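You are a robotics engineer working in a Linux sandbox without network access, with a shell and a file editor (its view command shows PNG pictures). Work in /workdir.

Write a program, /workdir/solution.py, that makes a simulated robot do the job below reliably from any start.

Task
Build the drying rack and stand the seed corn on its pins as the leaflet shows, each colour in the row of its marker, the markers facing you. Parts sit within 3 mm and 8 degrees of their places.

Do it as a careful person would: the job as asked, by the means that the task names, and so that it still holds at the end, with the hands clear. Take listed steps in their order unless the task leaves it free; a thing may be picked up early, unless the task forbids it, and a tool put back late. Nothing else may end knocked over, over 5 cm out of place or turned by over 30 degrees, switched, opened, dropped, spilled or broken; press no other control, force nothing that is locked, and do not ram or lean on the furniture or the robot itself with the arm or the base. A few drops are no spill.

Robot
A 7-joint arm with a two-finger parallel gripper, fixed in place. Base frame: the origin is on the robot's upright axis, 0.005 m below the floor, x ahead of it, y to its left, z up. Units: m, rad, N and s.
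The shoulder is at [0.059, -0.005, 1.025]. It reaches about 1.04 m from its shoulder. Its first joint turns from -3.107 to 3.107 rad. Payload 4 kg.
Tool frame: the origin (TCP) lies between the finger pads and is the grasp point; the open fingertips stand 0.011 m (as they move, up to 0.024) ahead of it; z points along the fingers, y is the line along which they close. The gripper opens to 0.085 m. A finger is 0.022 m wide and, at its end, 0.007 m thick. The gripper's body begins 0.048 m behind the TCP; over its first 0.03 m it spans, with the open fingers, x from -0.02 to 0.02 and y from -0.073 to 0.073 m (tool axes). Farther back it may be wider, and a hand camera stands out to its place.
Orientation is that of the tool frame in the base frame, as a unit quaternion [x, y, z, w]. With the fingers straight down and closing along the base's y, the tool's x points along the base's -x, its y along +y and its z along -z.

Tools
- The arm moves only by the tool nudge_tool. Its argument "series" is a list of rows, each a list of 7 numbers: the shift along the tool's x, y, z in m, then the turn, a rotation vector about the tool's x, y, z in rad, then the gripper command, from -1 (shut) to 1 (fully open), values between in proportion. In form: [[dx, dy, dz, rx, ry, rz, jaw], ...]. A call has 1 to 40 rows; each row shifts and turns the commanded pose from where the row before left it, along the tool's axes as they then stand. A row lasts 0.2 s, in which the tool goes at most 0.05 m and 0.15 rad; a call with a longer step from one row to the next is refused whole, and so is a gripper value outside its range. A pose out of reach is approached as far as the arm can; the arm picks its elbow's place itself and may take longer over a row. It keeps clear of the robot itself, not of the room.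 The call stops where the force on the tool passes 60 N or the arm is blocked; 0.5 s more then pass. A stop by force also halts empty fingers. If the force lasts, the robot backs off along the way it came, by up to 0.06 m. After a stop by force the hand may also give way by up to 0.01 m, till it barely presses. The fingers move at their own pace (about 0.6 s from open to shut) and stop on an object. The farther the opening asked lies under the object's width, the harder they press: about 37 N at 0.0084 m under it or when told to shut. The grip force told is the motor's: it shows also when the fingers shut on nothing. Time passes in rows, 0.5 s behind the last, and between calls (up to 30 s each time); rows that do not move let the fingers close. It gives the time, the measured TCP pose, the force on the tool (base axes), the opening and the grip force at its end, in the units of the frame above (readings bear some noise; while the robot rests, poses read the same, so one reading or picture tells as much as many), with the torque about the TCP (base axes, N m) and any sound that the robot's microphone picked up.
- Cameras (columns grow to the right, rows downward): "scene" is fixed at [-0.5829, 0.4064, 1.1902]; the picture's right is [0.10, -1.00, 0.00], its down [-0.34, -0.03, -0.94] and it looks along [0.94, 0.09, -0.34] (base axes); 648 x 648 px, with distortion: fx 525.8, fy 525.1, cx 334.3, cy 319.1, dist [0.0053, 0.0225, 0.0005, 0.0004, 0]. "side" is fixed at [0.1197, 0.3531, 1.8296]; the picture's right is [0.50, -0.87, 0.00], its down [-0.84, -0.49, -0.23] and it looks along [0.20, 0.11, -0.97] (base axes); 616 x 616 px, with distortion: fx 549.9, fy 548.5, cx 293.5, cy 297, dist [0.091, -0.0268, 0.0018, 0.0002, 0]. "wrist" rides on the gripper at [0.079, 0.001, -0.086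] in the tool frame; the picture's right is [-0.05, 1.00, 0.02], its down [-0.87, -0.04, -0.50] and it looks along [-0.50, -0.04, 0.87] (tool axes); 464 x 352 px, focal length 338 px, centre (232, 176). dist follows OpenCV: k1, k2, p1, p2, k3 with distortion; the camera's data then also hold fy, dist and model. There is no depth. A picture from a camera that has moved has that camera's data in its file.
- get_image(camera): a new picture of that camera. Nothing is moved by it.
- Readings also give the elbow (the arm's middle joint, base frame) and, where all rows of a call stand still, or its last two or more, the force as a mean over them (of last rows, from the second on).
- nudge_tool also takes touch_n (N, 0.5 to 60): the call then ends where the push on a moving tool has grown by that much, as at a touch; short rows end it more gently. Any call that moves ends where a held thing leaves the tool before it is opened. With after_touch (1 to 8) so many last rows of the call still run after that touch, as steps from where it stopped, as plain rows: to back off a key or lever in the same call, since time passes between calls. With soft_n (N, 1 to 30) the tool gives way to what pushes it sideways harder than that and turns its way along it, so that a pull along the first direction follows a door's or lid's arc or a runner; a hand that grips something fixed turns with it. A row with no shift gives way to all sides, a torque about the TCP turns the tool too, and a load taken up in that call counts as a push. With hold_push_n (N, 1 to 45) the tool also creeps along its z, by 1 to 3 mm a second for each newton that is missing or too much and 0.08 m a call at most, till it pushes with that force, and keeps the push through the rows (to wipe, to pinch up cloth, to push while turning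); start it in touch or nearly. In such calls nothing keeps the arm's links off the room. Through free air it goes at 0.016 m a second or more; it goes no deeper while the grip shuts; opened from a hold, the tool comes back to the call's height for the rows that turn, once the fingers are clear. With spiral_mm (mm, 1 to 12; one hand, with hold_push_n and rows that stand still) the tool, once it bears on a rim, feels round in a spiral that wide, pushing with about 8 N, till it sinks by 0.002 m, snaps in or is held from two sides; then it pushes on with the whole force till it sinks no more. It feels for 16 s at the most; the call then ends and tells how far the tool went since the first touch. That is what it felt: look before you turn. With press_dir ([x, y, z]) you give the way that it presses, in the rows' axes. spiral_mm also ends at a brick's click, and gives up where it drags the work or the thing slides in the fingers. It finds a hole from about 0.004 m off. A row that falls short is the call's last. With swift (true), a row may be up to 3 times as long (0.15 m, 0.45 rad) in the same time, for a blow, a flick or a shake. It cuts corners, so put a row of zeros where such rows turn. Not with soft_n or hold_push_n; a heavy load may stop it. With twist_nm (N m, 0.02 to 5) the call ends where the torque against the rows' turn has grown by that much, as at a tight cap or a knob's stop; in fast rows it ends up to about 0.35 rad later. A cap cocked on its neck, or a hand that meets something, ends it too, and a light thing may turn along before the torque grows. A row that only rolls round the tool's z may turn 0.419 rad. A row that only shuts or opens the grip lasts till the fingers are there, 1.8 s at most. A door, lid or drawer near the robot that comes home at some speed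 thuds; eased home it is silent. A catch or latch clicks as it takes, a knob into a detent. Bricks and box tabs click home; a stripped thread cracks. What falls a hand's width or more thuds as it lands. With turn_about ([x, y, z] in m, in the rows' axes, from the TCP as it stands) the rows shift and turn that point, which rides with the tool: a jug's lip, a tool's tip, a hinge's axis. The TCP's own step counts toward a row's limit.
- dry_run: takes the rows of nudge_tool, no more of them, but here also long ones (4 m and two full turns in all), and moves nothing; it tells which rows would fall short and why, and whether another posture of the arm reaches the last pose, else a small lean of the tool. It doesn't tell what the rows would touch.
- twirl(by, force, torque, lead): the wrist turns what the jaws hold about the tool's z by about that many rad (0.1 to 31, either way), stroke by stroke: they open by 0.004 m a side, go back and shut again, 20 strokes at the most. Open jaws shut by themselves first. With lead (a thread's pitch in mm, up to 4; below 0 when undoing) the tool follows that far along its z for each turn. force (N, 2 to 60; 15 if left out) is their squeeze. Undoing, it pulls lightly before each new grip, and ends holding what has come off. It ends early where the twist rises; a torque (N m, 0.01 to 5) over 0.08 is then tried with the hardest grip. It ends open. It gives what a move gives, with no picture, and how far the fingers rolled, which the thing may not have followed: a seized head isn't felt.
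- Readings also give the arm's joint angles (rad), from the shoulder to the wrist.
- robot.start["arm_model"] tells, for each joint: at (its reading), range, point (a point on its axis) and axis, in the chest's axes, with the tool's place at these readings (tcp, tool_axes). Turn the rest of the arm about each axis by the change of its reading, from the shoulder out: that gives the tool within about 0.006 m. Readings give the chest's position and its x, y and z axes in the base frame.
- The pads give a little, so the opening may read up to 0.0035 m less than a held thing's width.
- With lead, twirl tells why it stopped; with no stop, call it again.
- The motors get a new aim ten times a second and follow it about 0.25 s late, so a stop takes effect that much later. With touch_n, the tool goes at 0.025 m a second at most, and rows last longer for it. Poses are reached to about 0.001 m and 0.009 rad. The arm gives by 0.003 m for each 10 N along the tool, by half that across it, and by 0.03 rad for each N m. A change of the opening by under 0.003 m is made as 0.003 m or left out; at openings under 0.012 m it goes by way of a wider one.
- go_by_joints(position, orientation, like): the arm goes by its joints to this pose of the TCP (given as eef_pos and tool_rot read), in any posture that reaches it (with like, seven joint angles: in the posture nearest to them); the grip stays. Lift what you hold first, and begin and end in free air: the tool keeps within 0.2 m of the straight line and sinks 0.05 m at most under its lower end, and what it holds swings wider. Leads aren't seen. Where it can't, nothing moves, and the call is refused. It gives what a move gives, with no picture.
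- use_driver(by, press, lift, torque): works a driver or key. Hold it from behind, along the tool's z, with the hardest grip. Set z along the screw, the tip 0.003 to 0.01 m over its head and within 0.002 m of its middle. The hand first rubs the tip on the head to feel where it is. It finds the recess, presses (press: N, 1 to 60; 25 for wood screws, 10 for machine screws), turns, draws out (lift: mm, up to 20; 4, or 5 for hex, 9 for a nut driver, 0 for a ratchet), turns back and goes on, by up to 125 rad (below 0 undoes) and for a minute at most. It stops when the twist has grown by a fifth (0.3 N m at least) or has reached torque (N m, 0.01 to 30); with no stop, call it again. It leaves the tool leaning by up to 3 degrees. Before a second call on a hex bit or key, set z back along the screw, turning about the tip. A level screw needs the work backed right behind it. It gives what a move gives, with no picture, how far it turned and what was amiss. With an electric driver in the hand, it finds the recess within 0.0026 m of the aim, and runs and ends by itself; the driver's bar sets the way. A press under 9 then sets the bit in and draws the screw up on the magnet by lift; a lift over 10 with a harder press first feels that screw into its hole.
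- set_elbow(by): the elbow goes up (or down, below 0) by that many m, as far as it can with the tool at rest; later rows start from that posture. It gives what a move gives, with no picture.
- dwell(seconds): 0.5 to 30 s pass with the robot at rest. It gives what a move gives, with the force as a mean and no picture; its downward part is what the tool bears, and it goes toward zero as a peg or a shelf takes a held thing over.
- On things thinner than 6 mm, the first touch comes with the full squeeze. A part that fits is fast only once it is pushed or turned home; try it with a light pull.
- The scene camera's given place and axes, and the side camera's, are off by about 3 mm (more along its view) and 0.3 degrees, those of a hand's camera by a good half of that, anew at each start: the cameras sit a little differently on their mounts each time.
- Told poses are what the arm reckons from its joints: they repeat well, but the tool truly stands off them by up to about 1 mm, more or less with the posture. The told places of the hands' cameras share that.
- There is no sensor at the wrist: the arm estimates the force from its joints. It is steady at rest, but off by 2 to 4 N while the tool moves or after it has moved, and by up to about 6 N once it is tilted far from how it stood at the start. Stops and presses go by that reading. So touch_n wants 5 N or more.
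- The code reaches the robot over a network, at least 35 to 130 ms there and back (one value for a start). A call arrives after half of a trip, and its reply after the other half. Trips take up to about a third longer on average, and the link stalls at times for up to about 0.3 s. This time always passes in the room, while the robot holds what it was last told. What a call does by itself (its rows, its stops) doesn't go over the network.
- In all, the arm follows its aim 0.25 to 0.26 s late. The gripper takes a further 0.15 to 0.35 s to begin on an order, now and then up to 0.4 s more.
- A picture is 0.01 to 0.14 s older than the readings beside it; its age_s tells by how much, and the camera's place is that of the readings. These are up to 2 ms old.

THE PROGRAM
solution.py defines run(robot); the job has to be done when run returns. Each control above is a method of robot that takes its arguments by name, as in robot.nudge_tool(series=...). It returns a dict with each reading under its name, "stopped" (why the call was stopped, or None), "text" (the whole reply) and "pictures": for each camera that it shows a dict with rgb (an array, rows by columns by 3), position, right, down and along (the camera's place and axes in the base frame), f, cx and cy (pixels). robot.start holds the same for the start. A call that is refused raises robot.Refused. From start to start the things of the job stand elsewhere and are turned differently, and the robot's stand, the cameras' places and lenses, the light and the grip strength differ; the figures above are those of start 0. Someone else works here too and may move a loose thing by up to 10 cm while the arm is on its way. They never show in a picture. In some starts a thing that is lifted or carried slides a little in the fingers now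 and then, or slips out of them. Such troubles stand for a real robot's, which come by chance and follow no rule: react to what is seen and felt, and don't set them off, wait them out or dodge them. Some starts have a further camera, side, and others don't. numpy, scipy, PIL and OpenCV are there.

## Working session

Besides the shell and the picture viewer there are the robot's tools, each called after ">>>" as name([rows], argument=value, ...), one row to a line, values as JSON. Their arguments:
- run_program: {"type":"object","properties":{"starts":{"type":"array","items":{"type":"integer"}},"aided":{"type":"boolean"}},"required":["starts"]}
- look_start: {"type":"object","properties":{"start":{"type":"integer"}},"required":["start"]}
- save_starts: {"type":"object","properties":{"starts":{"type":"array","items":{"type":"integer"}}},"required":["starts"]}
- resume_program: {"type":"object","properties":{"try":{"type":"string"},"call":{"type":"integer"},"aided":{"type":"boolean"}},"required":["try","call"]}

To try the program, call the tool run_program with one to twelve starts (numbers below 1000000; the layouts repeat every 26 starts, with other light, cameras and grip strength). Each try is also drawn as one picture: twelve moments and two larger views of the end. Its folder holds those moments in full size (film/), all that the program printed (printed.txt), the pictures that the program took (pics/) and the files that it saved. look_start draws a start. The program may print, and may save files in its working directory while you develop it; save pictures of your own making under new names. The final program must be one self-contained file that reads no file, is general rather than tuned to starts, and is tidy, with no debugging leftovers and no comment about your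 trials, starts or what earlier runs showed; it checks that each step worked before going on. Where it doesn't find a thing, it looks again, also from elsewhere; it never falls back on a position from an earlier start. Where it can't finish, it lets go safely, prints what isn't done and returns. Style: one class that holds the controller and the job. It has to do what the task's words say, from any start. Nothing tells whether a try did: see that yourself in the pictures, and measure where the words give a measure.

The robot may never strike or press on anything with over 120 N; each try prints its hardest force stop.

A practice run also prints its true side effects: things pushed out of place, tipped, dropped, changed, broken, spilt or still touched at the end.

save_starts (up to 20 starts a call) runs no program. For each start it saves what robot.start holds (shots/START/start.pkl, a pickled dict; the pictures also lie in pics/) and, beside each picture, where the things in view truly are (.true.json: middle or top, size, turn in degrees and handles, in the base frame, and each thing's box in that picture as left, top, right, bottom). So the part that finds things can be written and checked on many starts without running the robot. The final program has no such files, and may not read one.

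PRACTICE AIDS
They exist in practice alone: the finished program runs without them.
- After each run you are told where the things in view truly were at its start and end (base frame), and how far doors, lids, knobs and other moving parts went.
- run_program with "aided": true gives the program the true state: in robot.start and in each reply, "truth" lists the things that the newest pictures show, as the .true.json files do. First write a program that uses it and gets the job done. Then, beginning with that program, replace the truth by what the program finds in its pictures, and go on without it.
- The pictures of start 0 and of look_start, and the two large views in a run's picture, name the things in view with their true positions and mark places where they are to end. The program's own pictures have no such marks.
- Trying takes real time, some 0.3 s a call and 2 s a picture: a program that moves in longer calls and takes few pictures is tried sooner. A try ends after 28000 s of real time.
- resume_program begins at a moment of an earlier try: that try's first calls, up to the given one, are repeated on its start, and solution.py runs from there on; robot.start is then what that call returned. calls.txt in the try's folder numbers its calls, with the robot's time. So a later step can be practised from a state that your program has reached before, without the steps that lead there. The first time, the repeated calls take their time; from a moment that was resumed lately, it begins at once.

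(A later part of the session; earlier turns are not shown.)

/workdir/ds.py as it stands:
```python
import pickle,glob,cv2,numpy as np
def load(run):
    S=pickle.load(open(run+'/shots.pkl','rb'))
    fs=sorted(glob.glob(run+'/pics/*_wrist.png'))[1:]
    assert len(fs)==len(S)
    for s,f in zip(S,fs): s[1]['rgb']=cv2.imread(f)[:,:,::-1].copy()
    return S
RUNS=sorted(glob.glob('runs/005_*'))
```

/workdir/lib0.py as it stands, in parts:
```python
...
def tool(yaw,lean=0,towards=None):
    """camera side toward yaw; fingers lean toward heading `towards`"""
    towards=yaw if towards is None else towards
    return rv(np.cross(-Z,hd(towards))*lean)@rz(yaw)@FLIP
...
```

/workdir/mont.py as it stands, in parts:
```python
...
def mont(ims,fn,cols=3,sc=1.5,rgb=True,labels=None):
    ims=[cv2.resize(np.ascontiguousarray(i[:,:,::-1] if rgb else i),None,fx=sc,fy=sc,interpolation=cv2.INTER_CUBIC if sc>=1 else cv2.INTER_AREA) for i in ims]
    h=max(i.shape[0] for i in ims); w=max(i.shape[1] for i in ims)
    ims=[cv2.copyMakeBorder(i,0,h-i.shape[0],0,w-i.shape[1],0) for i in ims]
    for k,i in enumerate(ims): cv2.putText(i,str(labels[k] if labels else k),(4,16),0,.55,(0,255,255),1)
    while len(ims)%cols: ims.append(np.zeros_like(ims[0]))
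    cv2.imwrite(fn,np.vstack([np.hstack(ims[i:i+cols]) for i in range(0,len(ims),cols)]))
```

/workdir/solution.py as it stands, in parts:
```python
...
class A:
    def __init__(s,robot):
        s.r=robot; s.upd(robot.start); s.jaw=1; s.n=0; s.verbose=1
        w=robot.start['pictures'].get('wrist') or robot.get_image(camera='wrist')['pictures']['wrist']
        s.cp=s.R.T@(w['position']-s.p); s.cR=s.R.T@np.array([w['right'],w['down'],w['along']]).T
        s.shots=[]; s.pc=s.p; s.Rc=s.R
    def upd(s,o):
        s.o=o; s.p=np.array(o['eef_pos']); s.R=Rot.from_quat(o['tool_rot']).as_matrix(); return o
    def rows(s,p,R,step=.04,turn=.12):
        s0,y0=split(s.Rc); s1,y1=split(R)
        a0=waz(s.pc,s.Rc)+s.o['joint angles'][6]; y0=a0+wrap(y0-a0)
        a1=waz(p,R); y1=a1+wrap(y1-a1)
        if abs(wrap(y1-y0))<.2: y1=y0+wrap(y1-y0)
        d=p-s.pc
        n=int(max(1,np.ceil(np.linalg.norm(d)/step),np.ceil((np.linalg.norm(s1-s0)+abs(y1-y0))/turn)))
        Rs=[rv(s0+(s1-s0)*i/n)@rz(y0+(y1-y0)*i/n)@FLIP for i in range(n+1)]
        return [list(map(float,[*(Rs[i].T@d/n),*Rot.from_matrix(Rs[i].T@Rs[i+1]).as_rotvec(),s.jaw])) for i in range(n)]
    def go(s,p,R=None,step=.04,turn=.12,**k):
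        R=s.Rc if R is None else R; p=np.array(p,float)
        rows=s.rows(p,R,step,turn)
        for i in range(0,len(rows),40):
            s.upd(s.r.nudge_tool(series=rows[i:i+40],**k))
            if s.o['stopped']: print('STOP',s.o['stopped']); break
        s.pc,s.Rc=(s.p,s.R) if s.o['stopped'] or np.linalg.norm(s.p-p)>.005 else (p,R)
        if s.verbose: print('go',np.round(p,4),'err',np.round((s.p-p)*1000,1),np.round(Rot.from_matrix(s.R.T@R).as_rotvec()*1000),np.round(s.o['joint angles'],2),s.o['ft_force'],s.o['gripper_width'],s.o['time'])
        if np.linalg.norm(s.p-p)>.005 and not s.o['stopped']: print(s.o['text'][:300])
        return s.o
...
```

View /workdir/v/a.png

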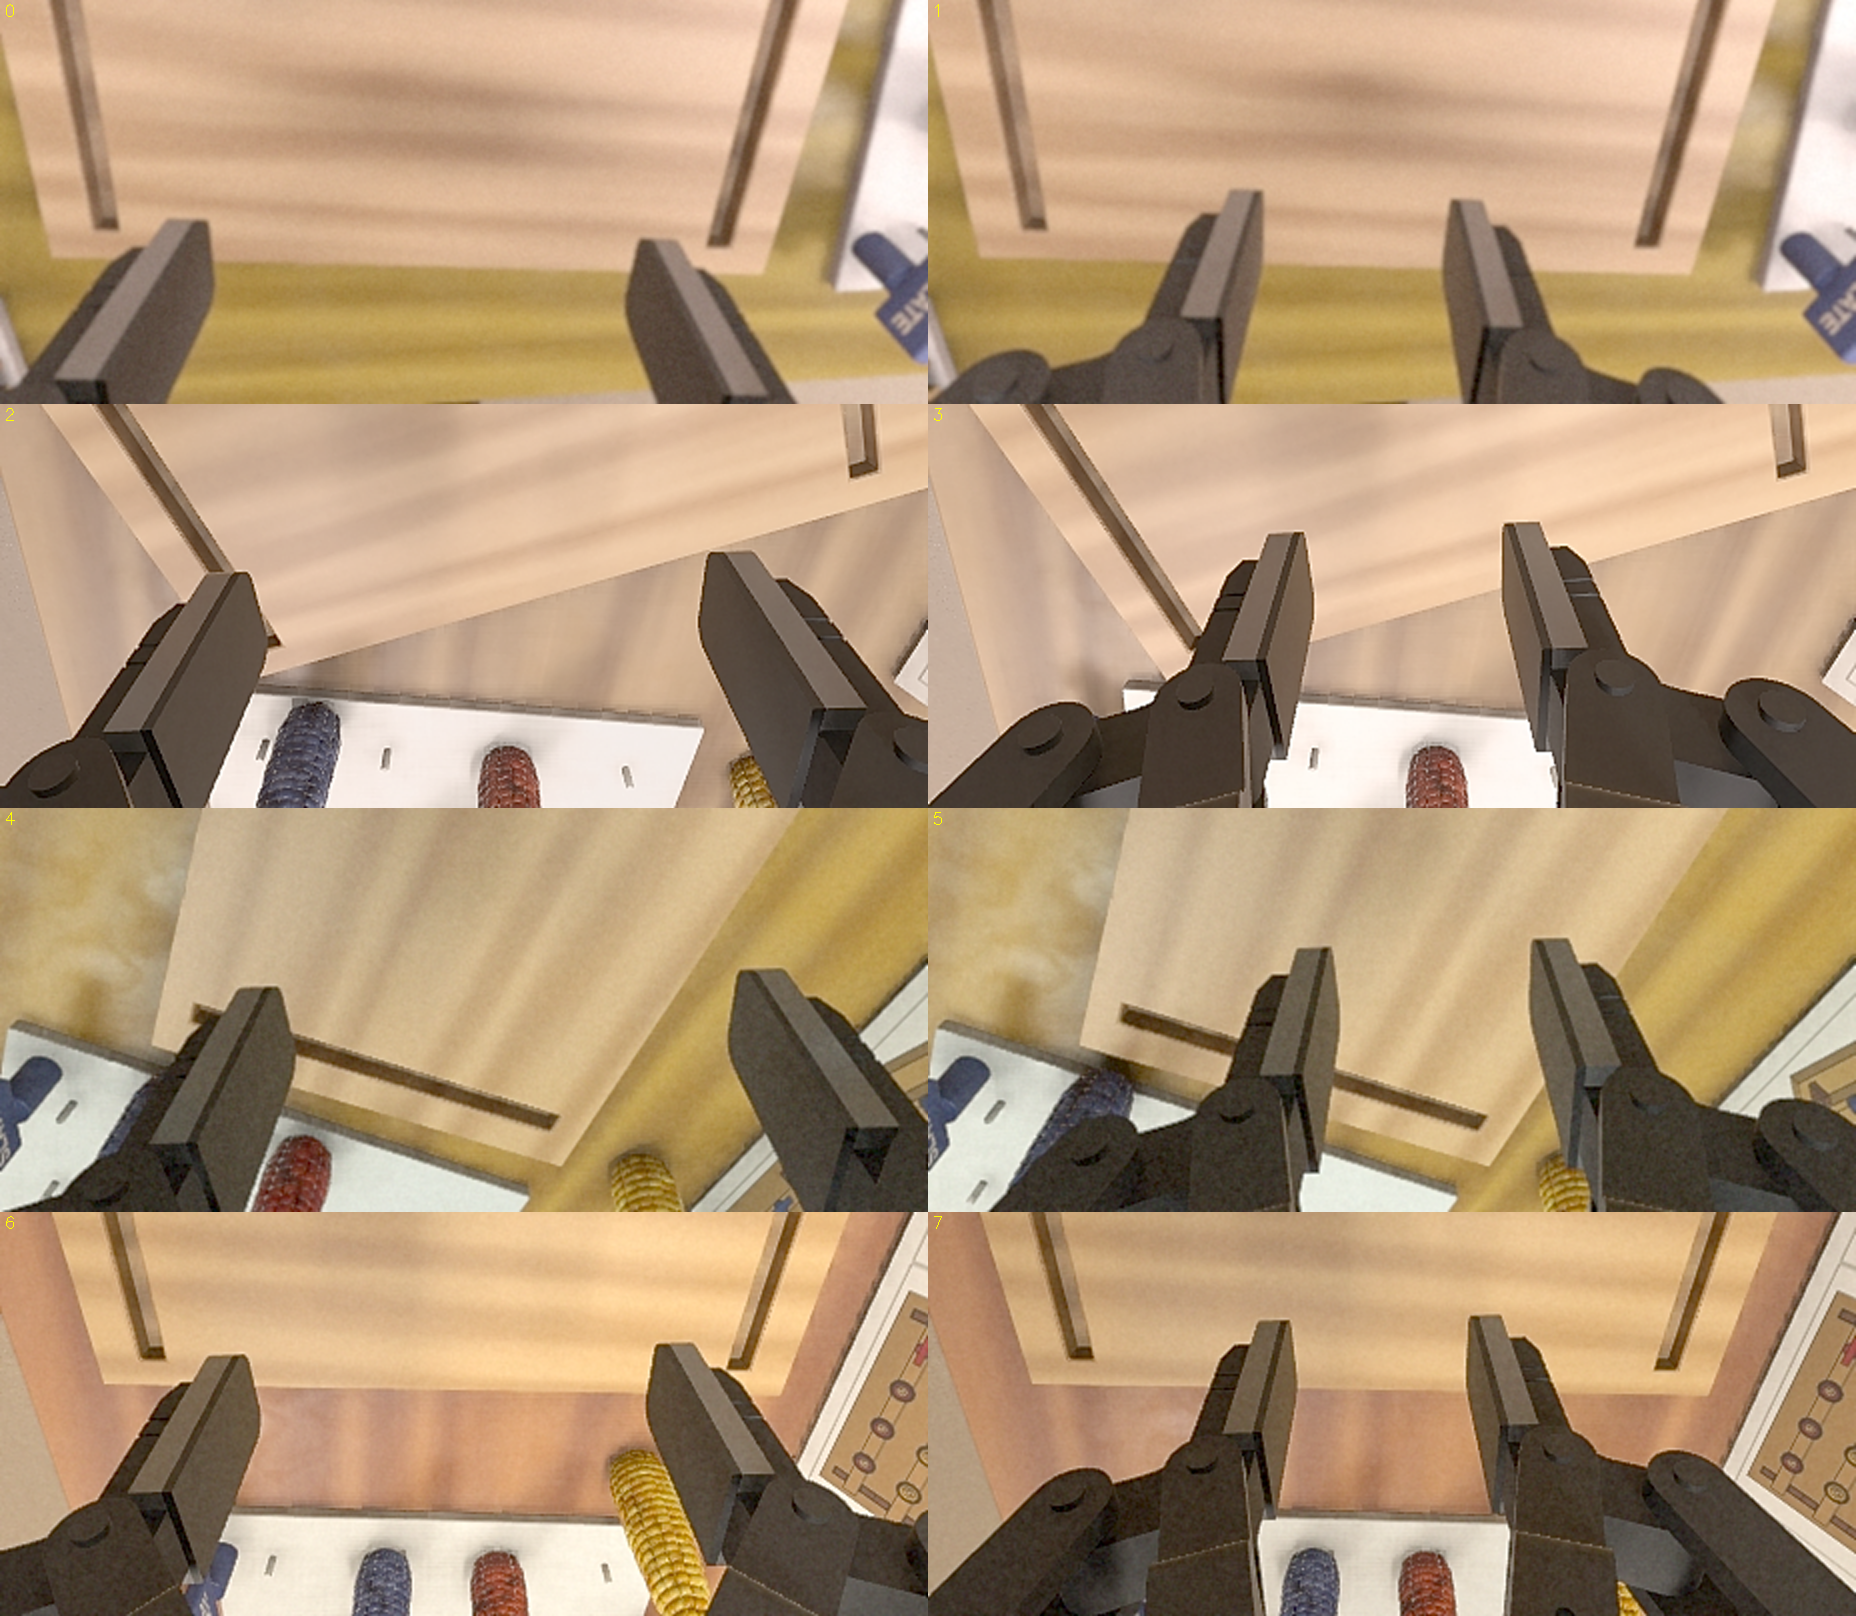

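```bash
cd /workdir; mkdir -p src; cat > src/00_head.py <<'E'
"""Builds the seed corn rack and stands the markers and the ears on its pins.

Poses are 4 x 4 matrices in the base frame. A part's own frame has its origin in the middle
of its foot, z up and x along its length (on a stepped side: toward the high end).
"""
from itertools import permutations, product
from types import SimpleNamespace

import cv2
import numpy as np
from scipy import ndimage
from scipy.spatial.transform import Rotation

X, Y, Z = np.eye(3)
MM = 0.001
DEG = np.pi / 180
FINGERS_DOWN = np.diag([1.0, -1.0, -1.0])
COLOURS = ("red", "yellow", "blue")

# The kit's design in mm. Its true size is this times a factor that is measured on the base.
BASE_HALF, BASE_TOP = (160, 100), 18
SLOT_X, SLOT_HALF, SLOT_FLOOR = 135, (5.5, 85.5), 8
SIDE_HALF = (85, 5)
STEP_ENDS, STEP_TOPS = (-85, -29, 29, 85), (40, 64, 88)
NOTCH_X, NOTCH_HALF, NOTCH_DEPTH = (-58, 0, 58), 9.5, 8
RAIL_HALF, RAIL_TOP, LAP_HALF, LAP_DEPTH = (152, 9), 16, 5.5, 5
PIN_X, PIN_RADIUS, PIN_TOP = (-93, -31, 31, 93), 2, 40
EAR_PROFILE = ((0, 11), (3, 12), (9, 15), (22, 16.2), (40, 15.9), (58, 14.4), (74, 12), (88, 8), (95, 3))
STEM_RADIUS, STEM_TOP, PLATE_HALF, PLATE_TOP = 9, 26, (21, 4), 51


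def turn(vector):
    return Rotation.from_rotvec(vector).as_matrix()


def turn_of(matrix):
    return Rotation.from_matrix(matrix[:3, :3]).as_rotvec()


def pose(position=(0, 0, 0), axes=np.eye(3)):
    matrix = np.eye(4)
    matrix[:3, :3], matrix[:3, 3] = axes, position
    return matrix


def inverse(matrix):
    return pose(-matrix[:3, :3].T @ matrix[:3, 3], matrix[:3, :3].T)


def shifted(matrix, by):
    return pose(by) @ matrix


def carry(matrix, points):
    return points @ matrix[:3, :3].T + matrix[:3, 3]


def norm(vectors):
    return np.linalg.norm(vectors, axis=-1)


def unit(vectors):
    return vectors / np.maximum(norm(vectors), 1e-12)[..., None]


def heading(angle):
    return np.array([np.cos(angle), np.sin(angle), 0.0])


def bearing(vector):
    return np.arctan2(vector[1], vector[0])


def wrap(angle, period=2 * np.pi):
    return (angle + period / 2) % period - period / 2


def corners(box):
    return np.array(list(product(*zip(*box))), float)


def ring(points):
    """The segments of a closed polygon."""
    points = np.asarray(points, float)
    return list(zip(points, np.roll(points, -1, 0)))


def prism(face, depth):
    """The edges of a polygon drawn out along a vector."""
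    face = np.asarray(face, float)
    return ring(face) + ring(face + depth) + list(zip(face, face + depth))


def rectangle(x, half, z):
    return [(x + i * half[0], j * half[1], z) for i, j in ((-1, -1), (1, -1), (1, 1), (-1, 1))]


def spread(segments, step):
    """Evenly spaced points on segments, and the segments' directions there."""
    segments = np.asarray(segments, float).reshape(-1, 2, 3)
    run = segments[:, 1] - segments[:, 0]
    counts = np.maximum(1, np.round(norm(run) / step)).astype(int)
    index = np.repeat(np.arange(len(counts)), counts)
    share = (np.arange(len(index)) - (np.cumsum(counts) - counts)[index] + 0.5) / counts[index]
    return segments[index, 0] + share[:, None] * run[index], unit(run[index])


def box_distance(points, boxes):
    """Signed distance of each point to the nearest of some axis-parallel boxes."""
    out = np.abs(points[..., None, :] - boxes.mean(1)) - (boxes[:, 1] - boxes[:, 0]) / 2
    return (norm(np.maximum(out, 0)) + np.minimum(out.max(-1), 0)).min(-1)


def hidden(points, eye, boxes):
    """Which points have one of the boxes between them and the eye."""
    ray = unit(eye - points)
    ray = np.where(np.abs(ray) < 1e-9, 1e-9, ray)[:, None]
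    low, high = (boxes[:, 0] - points[:, None]) / ray, (boxes[:, 1] - points[:, None]) / ray
    enter, leave = np.minimum(low, high).max(-1), np.maximum(low, high).min(-1)
    return (leave - np.maximum(enter, 0) > 0.2 * MM).any(-1)


def sample(image, pixels, outside=0.0):
    """Bilinear samples of an image at an array of (column, row)."""
    flat = np.clip(pixels.reshape(-1, 2), -9, 9999).astype(np.float32)
    count = len(flat)
    flat = np.pad(flat, ((0, 1024 - count % 1024), (0, 0))).reshape(-1, 1024, 2)
    values = cv2.remap(image, flat, None, cv2.INTER_LINEAR, borderValue=(outside,) * 4)
    return values.reshape(-1, *image.shape[2:])[:count].reshape(pixels.shape[:-1] + image.shape[2:])


def finger_tip(opening):
    """How far the fingertips stand ahead of the TCP."""
    return np.sqrt(0.05715 ** 2 - (opening / 2 - 0.0049) ** 2) - 0.0325


class RackBuilder:
    """Controller and job: finds the kit with the hand camera and puts it together."""

E
cat > src/20_shapes.py <<'E'
    # ------------------------------------------------------------------ shapes

    def set_scale(self, scale):
        """Makes the parts' shapes: sharp edges, turned bodies, solid boxes and surface points."""
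        self.scale, self.mm = scale, scale * MM
        (bx, by), (sx, sy), (rx, ry), (px, py) = BASE_HALF, SLOT_HALF, RAIL_HALF, PLATE_HALF
        length, thick = SIDE_HALF

        base_edges = prism(rectangle(0, BASE_HALF, 0), BASE_TOP * Z)
        for x in (-SLOT_X, SLOT_X):
            base_edges += prism(rectangle(x, SLOT_HALF, SLOT_FLOOR), (BASE_TOP - SLOT_FLOOR) * Z)
        strips = ((-bx, -SLOT_X - sx), (-SLOT_X + sx, SLOT_X - sx), (SLOT_X + sx, bx))
        base_boxes = [((a, -by, 0), (b, by, BASE_TOP)) for a, b in strips]
        base_boxes += [((-bx, a, 0), (bx, b, BASE_TOP)) for a, b in ((-by, -sy), (sy, by))]
        base_boxes += [((-bx, -by, 0), (bx, by, SLOT_FLOOR))]

        columns = []
        for start, end, top, notch in zip(STEP_ENDS, STEP_ENDS[1:], STEP_TOPS, NOTCH_X):
            a, b = notch - NOTCH_HALF, notch + NOTCH_HALF
            columns += [(start, a, top), (a, b, top - NOTCH_DEPTH), (b, end, top)]
        profile = [(-length, 0)] + [(x, top) for a, b, top in columns for x in (a, b)] + [(length, 0)]
        side_edges = prism([(x, -thick, z) for x, z in profile], 2 * thick * Y)
        side_boxes = [((a, -thick, 0), (b, thick, top)) for a, b, top in columns]

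        ends = (-rx, -SLOT_X - LAP_HALF, -SLOT_X + LAP_HALF, SLOT_X - LAP_HALF, SLOT_X + LAP_HALF, rx)
        lengths = list(zip(ends, ends[1:], (0, LAP_DEPTH, 0, LAP_DEPTH, 0)))
        profile = [(-rx, RAIL_TOP)] + [(x, z) for a, b, z in lengths for x in (a, b)] + [(rx, RAIL_TOP)]
        rail_edges = prism([(x, -ry, z) for x, z in profile], 2 * ry * Y)
        rail_boxes = [((a, -ry, z), (b, ry, RAIL_TOP)) for a, b, z in lengths]
        pins = [(x, ((RAIL_TOP, PIN_RADIUS), (PIN_TOP - 3, PIN_RADIUS), (PIN_TOP, 0.6))) for x in PIN_X]

        plate_edges = prism(rectangle(0, PLATE_HALF, STEM_TOP), (PLATE_TOP - STEM_TOP) * Z)
        plate_boxes = [((-px, -py, STEM_TOP), (px, py, PLATE_TOP))]
        stem = [(0, ((0, STEM_RADIUS), (STEM_TOP, STEM_RADIUS)))]

        self.shapes = {"base": self.shape(base_edges, base_boxes, []),
                       "side": self.shape(side_edges, side_boxes, []),
                       "rail": self.shape(rail_edges, rail_boxes, pins),
                       "marker": self.shape(plate_edges, plate_boxes, stem),
                       "ear": self.shape([], [], [(0, EAR_PROFILE)])}

    def shape(self, edges, boxes, turned):
        circle = np.array([heading(a) for a in np.arange(0, 360, 15) * DEG])
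        bodies = [np.array([(x, 0, z) + r * circle for z, r in profile]) * self.mm for x, profile in turned]
        edges = np.reshape(edges, (-1, 2, 3)) * self.mm
        boxes = np.reshape(boxes, (-1, 2, 3)) * self.mm
        ribs = [np.stack([body[:-1, ::3], body[1:, ::3]], 2).reshape(-1, 2, 3) for body in bodies]
        lines = np.concatenate([edges] + ribs)
        skin = np.unique(np.vstack([spread(lines, 8 * MM)[0], *lines]).round(5), axis=0)
        hulls = np.reshape([(body.min((0, 1)), body.max((0, 1))) for body in bodies], (-1, 2, 3))
        return SimpleNamespace(edges=edges, boxes=boxes, bodies=bodies, skin=skin,
                               solids=np.concatenate([boxes, hulls]), middle=(skin.min(0) + skin.max(0)) / 2)

    @staticmethod
    def hand_boxes(opening):
        """Boxes round the fingers, their links, the gripper's body, the camera and the wrist."""
        tip, half = finger_tip(opening), opening / 2
        finger = np.array([((-0.011, half, tip - 0.038), (0.011, half + 0.0075, tip)),
                           ((-0.008, half, tip - 0.040), (0.008, half + 0.015, tip - 0.007)),
                           ((-0.0195, half + 0.001, tip - 0.056), (0.0195, half + 0.019, tip - 0.036)),
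                           ((-0.014, half, tip - 0.066), (0.014, half + 0.033, tip - 0.042)),
                           ((-0.020, 0, -0.080), (0.020, 0.055 + 0.43 * half, tip - 0.056))])
        other = finger.copy()
        other[:, :, 1] = -finger[:, ::-1, 1]
        rest = [((-0.042, -0.052, -0.150), (0.042, 0.052, -0.070)),
                ((0.030, -0.028, -0.135), (0.108, 0.028, -0.068)),
                ((-0.048, -0.048, -0.360), (0.085, 0.048, -0.135))]
        return np.concatenate([finger, other, rest])

    @staticmethod
    def new_part(kind, place, colour=None):
        return SimpleNamespace(kind=kind, colour=colour, pose=place, seat=None)

    def middle(self, part):
        return carry(part.pose, self.shapes[part.kind].middle)

    def skin(self, part):
        return carry(part.pose, self.shapes[part.kind].skin)

E
cat > src/30_fit.py <<'E'
    # ------------------------------------------------------------------ pictures and fitting

    def make_view(self, picture, tool, opening):
        told = pose(picture["position"], np.column_stack([picture[k] for k in ("right", "down", "along")]))
        rgb = cv2.GaussianBlur(np.asarray(picture["rgb"], np.float32), (0, 0), 0.6)
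        view = SimpleNamespace(rgb=rgb, told=told, tool=tool, opening=opening, f=picture["f"],
                               centre=np.array([picture["cx"], picture["cy"]]) - 0.5, maps={})
        view.free = np.ones(rgb.shape[:2], np.float32)
        for box in self.hand_boxes(opening)[:-3]:
            pixels = self.project(view, carry(tool, corners(box + [[-self.blur], [self.blur]])))
            cv2.fillConvexPoly(view.free, cv2.convexHull(pixels.round().astype(np.int32)), 0.0)
        return view

    def camera(self, view):
        return view.told @ self.camera_fix

    def project(self, view, points):
        local = carry(inverse(self.camera(view)), points)
        return local[..., :2] / np.maximum(local[..., 2:], 0.01) * view.f + view.centre

    def on_plane(self, view, pixels, height):
        """Where the rays through pixels meet a level plane."""
        camera = self.camera(view)
        flat = (np.asarray(pixels, float) - view.centre) / view.f
        rays = flat @ camera[:3, :2].T + camera[:3, 2]
        return camera[:3, 3] + rays * (height - camera[2, 3]) / np.minimum(rays[..., 2:], -1e-3)

    def outline(self, part, view, others):
        """Points and directions on those edges of a part that the view can show."""
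        shape, eye = self.shapes[part.kind], self.camera(view)[:3, 3]
        own_eye = carry(inverse(part.pose), eye)
        step = 4 * norm(self.middle(part) - eye) / view.f
        segments = [shape.edges]
        for body in shape.bodies:
            body = body.reshape(-1, 3)
            pixels = self.project(view, carry(part.pose, body)).astype(np.float32)
            segments.append(np.array(ring(body[cv2.convexHull(pixels, returnPoints=False)[:, 0]])))
        points, along = spread(np.concatenate(segments), step)
        keep = ~hidden(points, own_eye, shape.boxes)
        points, along = carry(part.pose, points[keep]), along[keep] @ part.pose[:3, :3].T
        for other in others:
            if other is not part and len(points):
                into = inverse(other.pose)
                keep = ~hidden(carry(into, points + MM * Z), carry(into, eye), self.shapes[other.kind].solids)
                points, along = points[keep], along[keep]
        return points, along

    def cross_cuts(self, view, points, along, reach, masked=True):
        """Short cuts through the picture across edge points: their pixels, and the pixels that
        each point moves along its cut for a metre of shift."""
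        pixels = self.project(view, points)
        tangent = unit(self.project(view, points + 1e-4 * along) - pixels)
        normal = tangent[:, ::-1] * (1, -1)
        free = view.free if masked else np.ones_like(view.free)
        keep = sample(free, pixels[:, None] + np.array([-3, 0, 3])[:, None] * normal[:, None]).min(1) > 0.99
        points, pixels, tangent, normal = points[keep], pixels[keep], tangent[keep], normal[keep]
        moved = self.project(view, points[:, None] + 1e-5 * np.eye(3)) - pixels[:, None]
        cuts = pixels[:, None] + np.arange(-reach, reach + 0.1, 0.5)[:, None] * normal[:, None]
        valid = ndimage.minimum_filter1d(sample(free, cuts), 7, axis=1) > 0.99
        return SimpleNamespace(points=points, cuts=cuts, tangent=tangent, normal=normal, pixels=pixels,
                               valid=valid, gain=(moved * normal[:, None]).sum(-1) / 1e-5)

    @staticmethod
    def edge_strength(view, cut):
        """How much each place on the cuts looks like an edge, from 0 to 1."""
        colour = sum(sample(view.rgb, cut.cuts + k * cut.tangent[:, None]) for k in (-1.5, 0, 1.5)) / 3
        slope = norm(np.gradient(np.sqrt(colour + 12), 0.5, axis=1))
        return slope ** 2 / (slope ** 2 + 0.4 ** 2) * cut.valid

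    @staticmethod
    def solve_edges(jacobian, strength, sigma, start=None, widest=3.0, offset=0.0):
        """The change of the unknowns that lays the edge points on the picture's edges.

        Each point is drawn softly to the peaks on its cut, through a narrowing window. Gives the
        change, each point's support and the unknowns' covariance."""
        half = strength.shape[1] // 2
        left, mid, right = strength[:, :-2], strength[:, 1:-1], strength[:, 2:]
        peaks = mid * ((mid > left) & (mid >= right) & (left > 0) & (right > 0))
        places = (np.arange(1 - half, half) + (right - left) / np.maximum(4 * mid - 2 * left - 2 * right, 1e-9)) / 2
        best = np.argsort(-peaks, axis=1)[:, :5]
        peaks, places = np.take_along_axis(peaks, best, 1), np.take_along_axis(places, best, 1)
        places = np.where(peaks > 0, places, 0)
        change = np.zeros(len(sigma)) if start is None else start / sigma
        scaled = jacobian * sigma
        for window in [*np.geomspace(widest, 0.7, 6), 0.7, 0.7]:
            pull = peaks ** 2 * np.exp(-0.5 * ((places - (scaled @ change)[:, None]) / window) ** 2)
            total = pull.sum(1)
            weight = total / (total + 0.05)
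            aim = (pull * places).sum(1) / np.maximum(total, 1e-12)
            normal = (scaled.T * weight) @ scaled + np.eye(len(sigma))
            change = np.linalg.solve(normal, (scaled.T * weight) @ aim - offset / sigma)
        return change * sigma, weight, np.linalg.inv(normal) * np.outer(sigma, sigma)

E
cat > mk.py <<'E'
import glob,sys
def source(): return ''.join(open(f).read() for f in sorted(glob.glob('/workdir/src/*.py')))
if __name__=='__main__':
    s=source(); open('/workdir/core.py','w').write(s)
    if len(sys.argv)>1:
        if sys.argv[1]!='final':
            for f in sys.argv[1:]: s+='\n\n'+open(f).read()
        open('/workdir/solution.py','w').write(s)
E
python3 mk.py; cat > t_cal.py <<'E'
import core; from core import *
from ds import *; from mont import *
np.set_printoptions(precision=2,suppress=True,linewidth=200)
def mkb():
    b=RackBuilder.__new__(RackBuilder); b.camera_fix=np.eye(4); b.blur=.004; return b
def views(b,S):
    V=[]
    for n,p,o,t in S:
        v=b.make_view(p,pose(o['eef_pos'],Rotation.from_quat(o['tool_rot']).as_matrix()),o['gripper_width']); v.name=n; v.q=o['joint angles']; V.append(v)
    return V
def cal(b,base,V,nuis=.0004):
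    for reach,wd in ((12,6),(6,2),(4,1.2),(4,1)):
        J=[];E=[];cs=[]
        for k,v in enumerate(V):
            c=b.cross_cuts(v,*b.outline(base,v,[]),reach); cs.append(c)
            if len(c.points)==0: continue
            C=b.camera(v); r=c.points-base.pose[:3,3]
            N=np.zeros((len(r),3*len(V))); N[:,3*k:3*k+3]=c.gain
            J.append(np.hstack([c.gain,np.cross(r,c.gain),(c.gain*r).sum(1)[:,None],-c.gain@C[:3,:3],-np.cross(c.points-C[:3,3],c.gain)@C[:3,:3],((c.pixels-v.centre)*c.normal).sum(1)[:,None],N])); E.append(b.edge_strength(v,c))
        sg=np.array([.01]*3+[1e-5,1e-5,.03,.02]+[.003]*3+[.004]*3+[FS]+[nuis]*3*len(V))
        d,w,cov=b.solve_edges(np.vstack(J),np.vstack(E),sg,widest=wd)
        base.pose=pose(base.pose[:3,3]+d[:3],turn(d[3:6])@base.pose[:3,:3]); b.set_scale(b.scale*(1+d[6])); b.camera_fix=b.camera_fix@pose(d[7:10],turn(d[10:13]))
    return d,w,cov
FS=1e-6
if __name__=='__main__':
  FS=.01
  for r in RUNS:
    S=load(r); b=mkb(); V=[v for v in views(b,S) if v.name!='f']
    t=[t for s in S for t in s[3] if 'base' in t['name']][0]
    b.set_scale(t['size'][0]/.32); p0=np.array(t['centre'])-[0,0,t['size'][2]/2]
    base=b.new_part('base',pose(p0,turn(Z*t['yaw']*DEG)))
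    d,w,cov=cal(b,base,V)
    print(r[-2:],'dp',(base.pose[:3,3]-p0)*1e3,'L %.1f %.0f'%(b.scale*320,t['size'][0]*1e3),'fix',b.camera_fix[:3,3]*1e3,turn_of(b.camera_fix)*1e3,'f %.4f'%d[13],'sup %.2f'%w.mean(),'nuis',d[14:].reshape(-1,3).std(0)*1e3)
  print(np.sqrt(np.diag(cov))[:14]*1e3); print(d[14:].reshape(-1,3).T*1e3)
E
time python3 t_cal.py
```

```text
26 dp [-0.55 -0.   -0.04] L 306.6 307 fix [-0.87  0.25 -2.89] [-0.16  1.53  4.43] f 0.0029 sup 0.93 nuis [0.23 0.17 0.21]
27 dp [-0.01  0.41 -0.24] L 311.8 312 fix [-0.22  0.7  -2.73] [-0.84  0.11 -1.94] f 0.0031 sup 0.92 nuis [0.2  0.18 0.19]
28 dp [-0.09 -0.17 -0.09] L 299.1 300 fix [ 3.44  0.45 -1.55] [-0.62 -1.73  2.27] f 0.0025 sup 0.94 nuis [0.13 0.13 0.15]
29 dp [-0.02  0.19 -1.91] L 312.6 313 fix [ 1.25  1.54 -0.45] [2.68 3.88 1.55] f -0.0009 sup 0.93 nuis [0.39 0.22 0.16]
30 dp [ 2.01  0.02 -2.73] L 305.9 306 fix [ 1.1   1.22 -0.81] [ 1.71  1.6  -2.9 ] f -0.0021 sup 0.94 nuis [0.87 0.71 0.26]
31 dp [ 0.73  0.2  -1.04] L 297.5 297 fix [ 2.68  1.43 -1.58] [-4.15  0.8   2.44] f 0.0029 sup 0.93 nuis [0.17 0.21 0.23]
32 dp [-0.39  0.37 -0.78] L 297.1 297 fix [ 2.46 -0.24 -0.87] [0.97 0.18 1.4 ] f 0.0028 sup 0.92 nuis [0.24 0.14 0.19]
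33 dp [-0.76 -0.39  0.24] L 315.8 316 fix [-0.57 -0.62 -1.61] [2.45 1.58 0.1 ] f 0.0023 sup 0.94 nuis [0.16 0.15 0.2 ]
34 dp [-0.42  0.95 -1.31] L 319.7 320 fix [ 0.09  1.31 -0.1 ] [ 1.1   2.   -0.59] f 0.0007 sup 0.94 nuis [0.18 0.18 0.16]
35 dp [ 0.52 -0.05  0.5 ] L 314.4 315 fix [2.57 0.1  1.3 ] [-1.13 -2.84  0.51] f 0.0025 sup 0.93 nuis [0.12 0.14 0.16]
36 dp [ 0.75  0.07 -0.47] L 301.9 302 fix [ 2.26 -0.27 -4.33] [-0.46  0.23  2.17] f 0.0023 sup 0.93 nuis [0.45 0.24 0.21]
38 dp [-0.65  0.21 -0.61] L 306.2 307 fix [ 1.54  0.79 -2.22] [-0.05  0.31  0.57] f 0.0008 sup 0.94 nuis [0.15 0.15 0.2 ]
[0.12 0.13 0.44 0.01 0.01 0.62 0.74 0.24 0.29 0.48 0.59 0.55 0.59 1.15]
[[ 0.08  0.04  0.08 -0.15 -0.09 -0.4   0.24 -0.22  0.05  0.    0.   -0.12 -0.16 -0.13  0.07  0.1   0.11  0.01  0.37  0.04 -0.03  0.13  0.05 -0.04]
 [ 0.11  0.02  0.04  0.38  0.21  0.16  0.01 -0.04 -0.03  0.    0.   -0.06 -0.02 -0.27  0.12 -0.33 -0.08 -0.1  -0.2  -0.1   0.02  0.22  0.04 -0.12]
 [-0.14 -0.2  -0.07 -0.19 -0.14 -0.46 -0.07 -0.11 -0.03  0.    0.   -0.03  0.2  -0.06  0.08  0.11  0.3   0.34  0.5   0.13 -0.19  0.03 -0.08  0.09]]
real	0m6.234s
user	0m9.926s
sys	0m0.228s
```

```bash
cd /workdir; export OMP_NUM_THREADS=1 OPENBLAS_NUM_THREADS=1; cat > t_fing.py <<'E'
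from t_cal import *
import t_cal
def pad_edges(w,g):
    tip=finger_tip(w)+g[0]; h=w/2+g[1]; a=.011+g[2]; th=.0075+g[3]
    E=[]
    for s in(-1,1):
        P=[(-a,s*h,tip-.03),(-a,s*h,tip),(a,s*h,tip),(a,s*(h+th),tip),(a,s*(h+th),tip-.008)]
        E+=list(zip(P,P[1:]))
    E=np.array(E); t=np.linspace(.15,.85,6)[:,None,None]
    return (E[:,0]*(1-t)+E[:,1]*t).reshape(-1,3),np.tile(unit(E[:,1]-E[:,0]),(6,1))
out=[];ims=[];RES=[]
for r in RUNS:
    S=load(r); b=mkb(); A=views(b,S); V=[v for v in A if v.name!='f']; F=[v for v in A if v.name=='f']
    t=[t for s in S for t in s[3] if 'base' in t['name']][0]
    b.set_scale(t['size'][0]/.32); p0=np.array(t['centre'])-[0,0,t['size'][2]/2]
    base=b.new_part('base',pose(p0,turn(Z*t['yaw']*DEG)))
    cal(b,base,V)
    g=np.zeros(4); off=np.zeros(3)
    for reach,wd in ((12,6),(5,2),(4,1)):
        J=[];E=[]
        for v in F:
            P,T=pad_edges(v.opening,g); W=carry(v.tool,P+off)
            c=b.cross_cuts(v,W,T@v.tool[:3,:3].T,reach,False)
            idx=[np.argmin(norm(W-p)) for p in c.points]
            G=c.gain@v.tool[:3,:3]
            J.append(np.hstack([G]+[((pad_edges(v.opening,g+e*1e-4)[0]-P)[idx]*G).sum(1)[:,None]/1e-4 for e in np.eye(4)])); E.append(b.edge_strength(v,c))
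        d,w,cov=b.solve_edges(np.vstack(J),np.vstack(E),np.array([.003]*3+[1e-7,.001,.001,.001]),widest=wd)
        off+=d[:3]; g+=d[3:]
    per=[b.solve_edges(j[:,[2,4]],e,np.array([.001,.001]),widest=1)[0]*1e3 for j,e in zip(J,E)]; RES.append(per)
    print(r[-2:],off*1e3,g*1e3,'%.2f'%w.mean(),b.camera_fix[:3,3]*1e3); out.append([*off,*g])
    v=F[0]; im=cv2.resize(v.rgb,None,fx=4,fy=4,interpolation=cv2.INTER_CUBIC).clip(0,255).astype('u1')
    uv=(b.project(v,carry(v.tool,pad_edges(v.opening,g)[0]+off))+.5)*4-.5
    for p in uv: cv2.circle(im,tuple(p.round().astype(int)),1,(0,255,0),-1)
    u=uv[1].astype(int); ims.append(im[u[1]-150:u[1]+200,max(0,u[0]-250):u[0]+50])
print(np.mean(out,0)*1e3,np.std(out,0)*1e3); print(np.mean(RES,0).T)
mont(ims[:8],'v/a.png',4,1)
E
python3 t_fing.py
```

```text
26 [-1.38  0.07 -0.2 ] [-0.    0.09 -1.15 -0.05] 0.92 [-0.83  0.4  -2.04]
27 [-0.64 -0.27 -0.96] [-0.    0.06 -1.21 -0.45] 0.92 [-0.23  0.91 -1.85]
28 [-0.39 -0.11 -0.72] [-0.   -0.14 -1.12 -0.15] 0.92 [ 3.35  0.61 -0.87]
29 [-0.57 -0.39  0.78] [ 0.   -0.05 -1.09 -0.25] 0.93 [ 1.26  1.42 -0.68]
30 [-0.72 -0.18  1.04] [ 0.    0.08 -1.05 -0.28] 0.94 [ 1.11  1.08 -1.39]
31 [-0.66  0.4  -1.  ] [-0.   -0.15 -1.18 -0.3 ] 0.88 [ 2.68  1.52 -0.67]
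32 [-0.79  0.06 -0.31] [-0.   -0.08 -1.25 -0.19] 0.86 [ 2.47 -0.18  0.02]
33 [-0.97 -0.08 -0.8 ] [-0.    0.05 -1.18 -0.21] 0.92 [-0.56 -0.49 -0.95]
34 [-0.59 -0.33 -0.41] [-0.   -0.04 -1.16 -0.31] 0.92 [0.09 1.36 0.09]
35 [-1.   -0.1  -1.36] [-0.    0.01 -1.16 -0.3 ] 0.93 [2.56 0.3  2.02]
36 [-0.57  0.27 -0.56] [-0.    0.01 -1.2  -0.44] 0.92 [ 2.28 -0.09 -3.69]
38 [-0.38 -0.1  -1.7 ] [-0.   -0.16 -1.01 -0.24] 0.91 [ 1.54  0.85 -2.02]
[-0.72 -0.06 -0.52 -0.   -0.03 -1.15 -0.26] [0.27 0.22 0.76 0.   0.09 0.07 0.11]
[[ 0.47  0.18  0.04 -0.14 -0.22 -0.3  -0.36]
 [ 0.08  0.06  0.04  0.   -0.03 -0.03 -0.04]]
```

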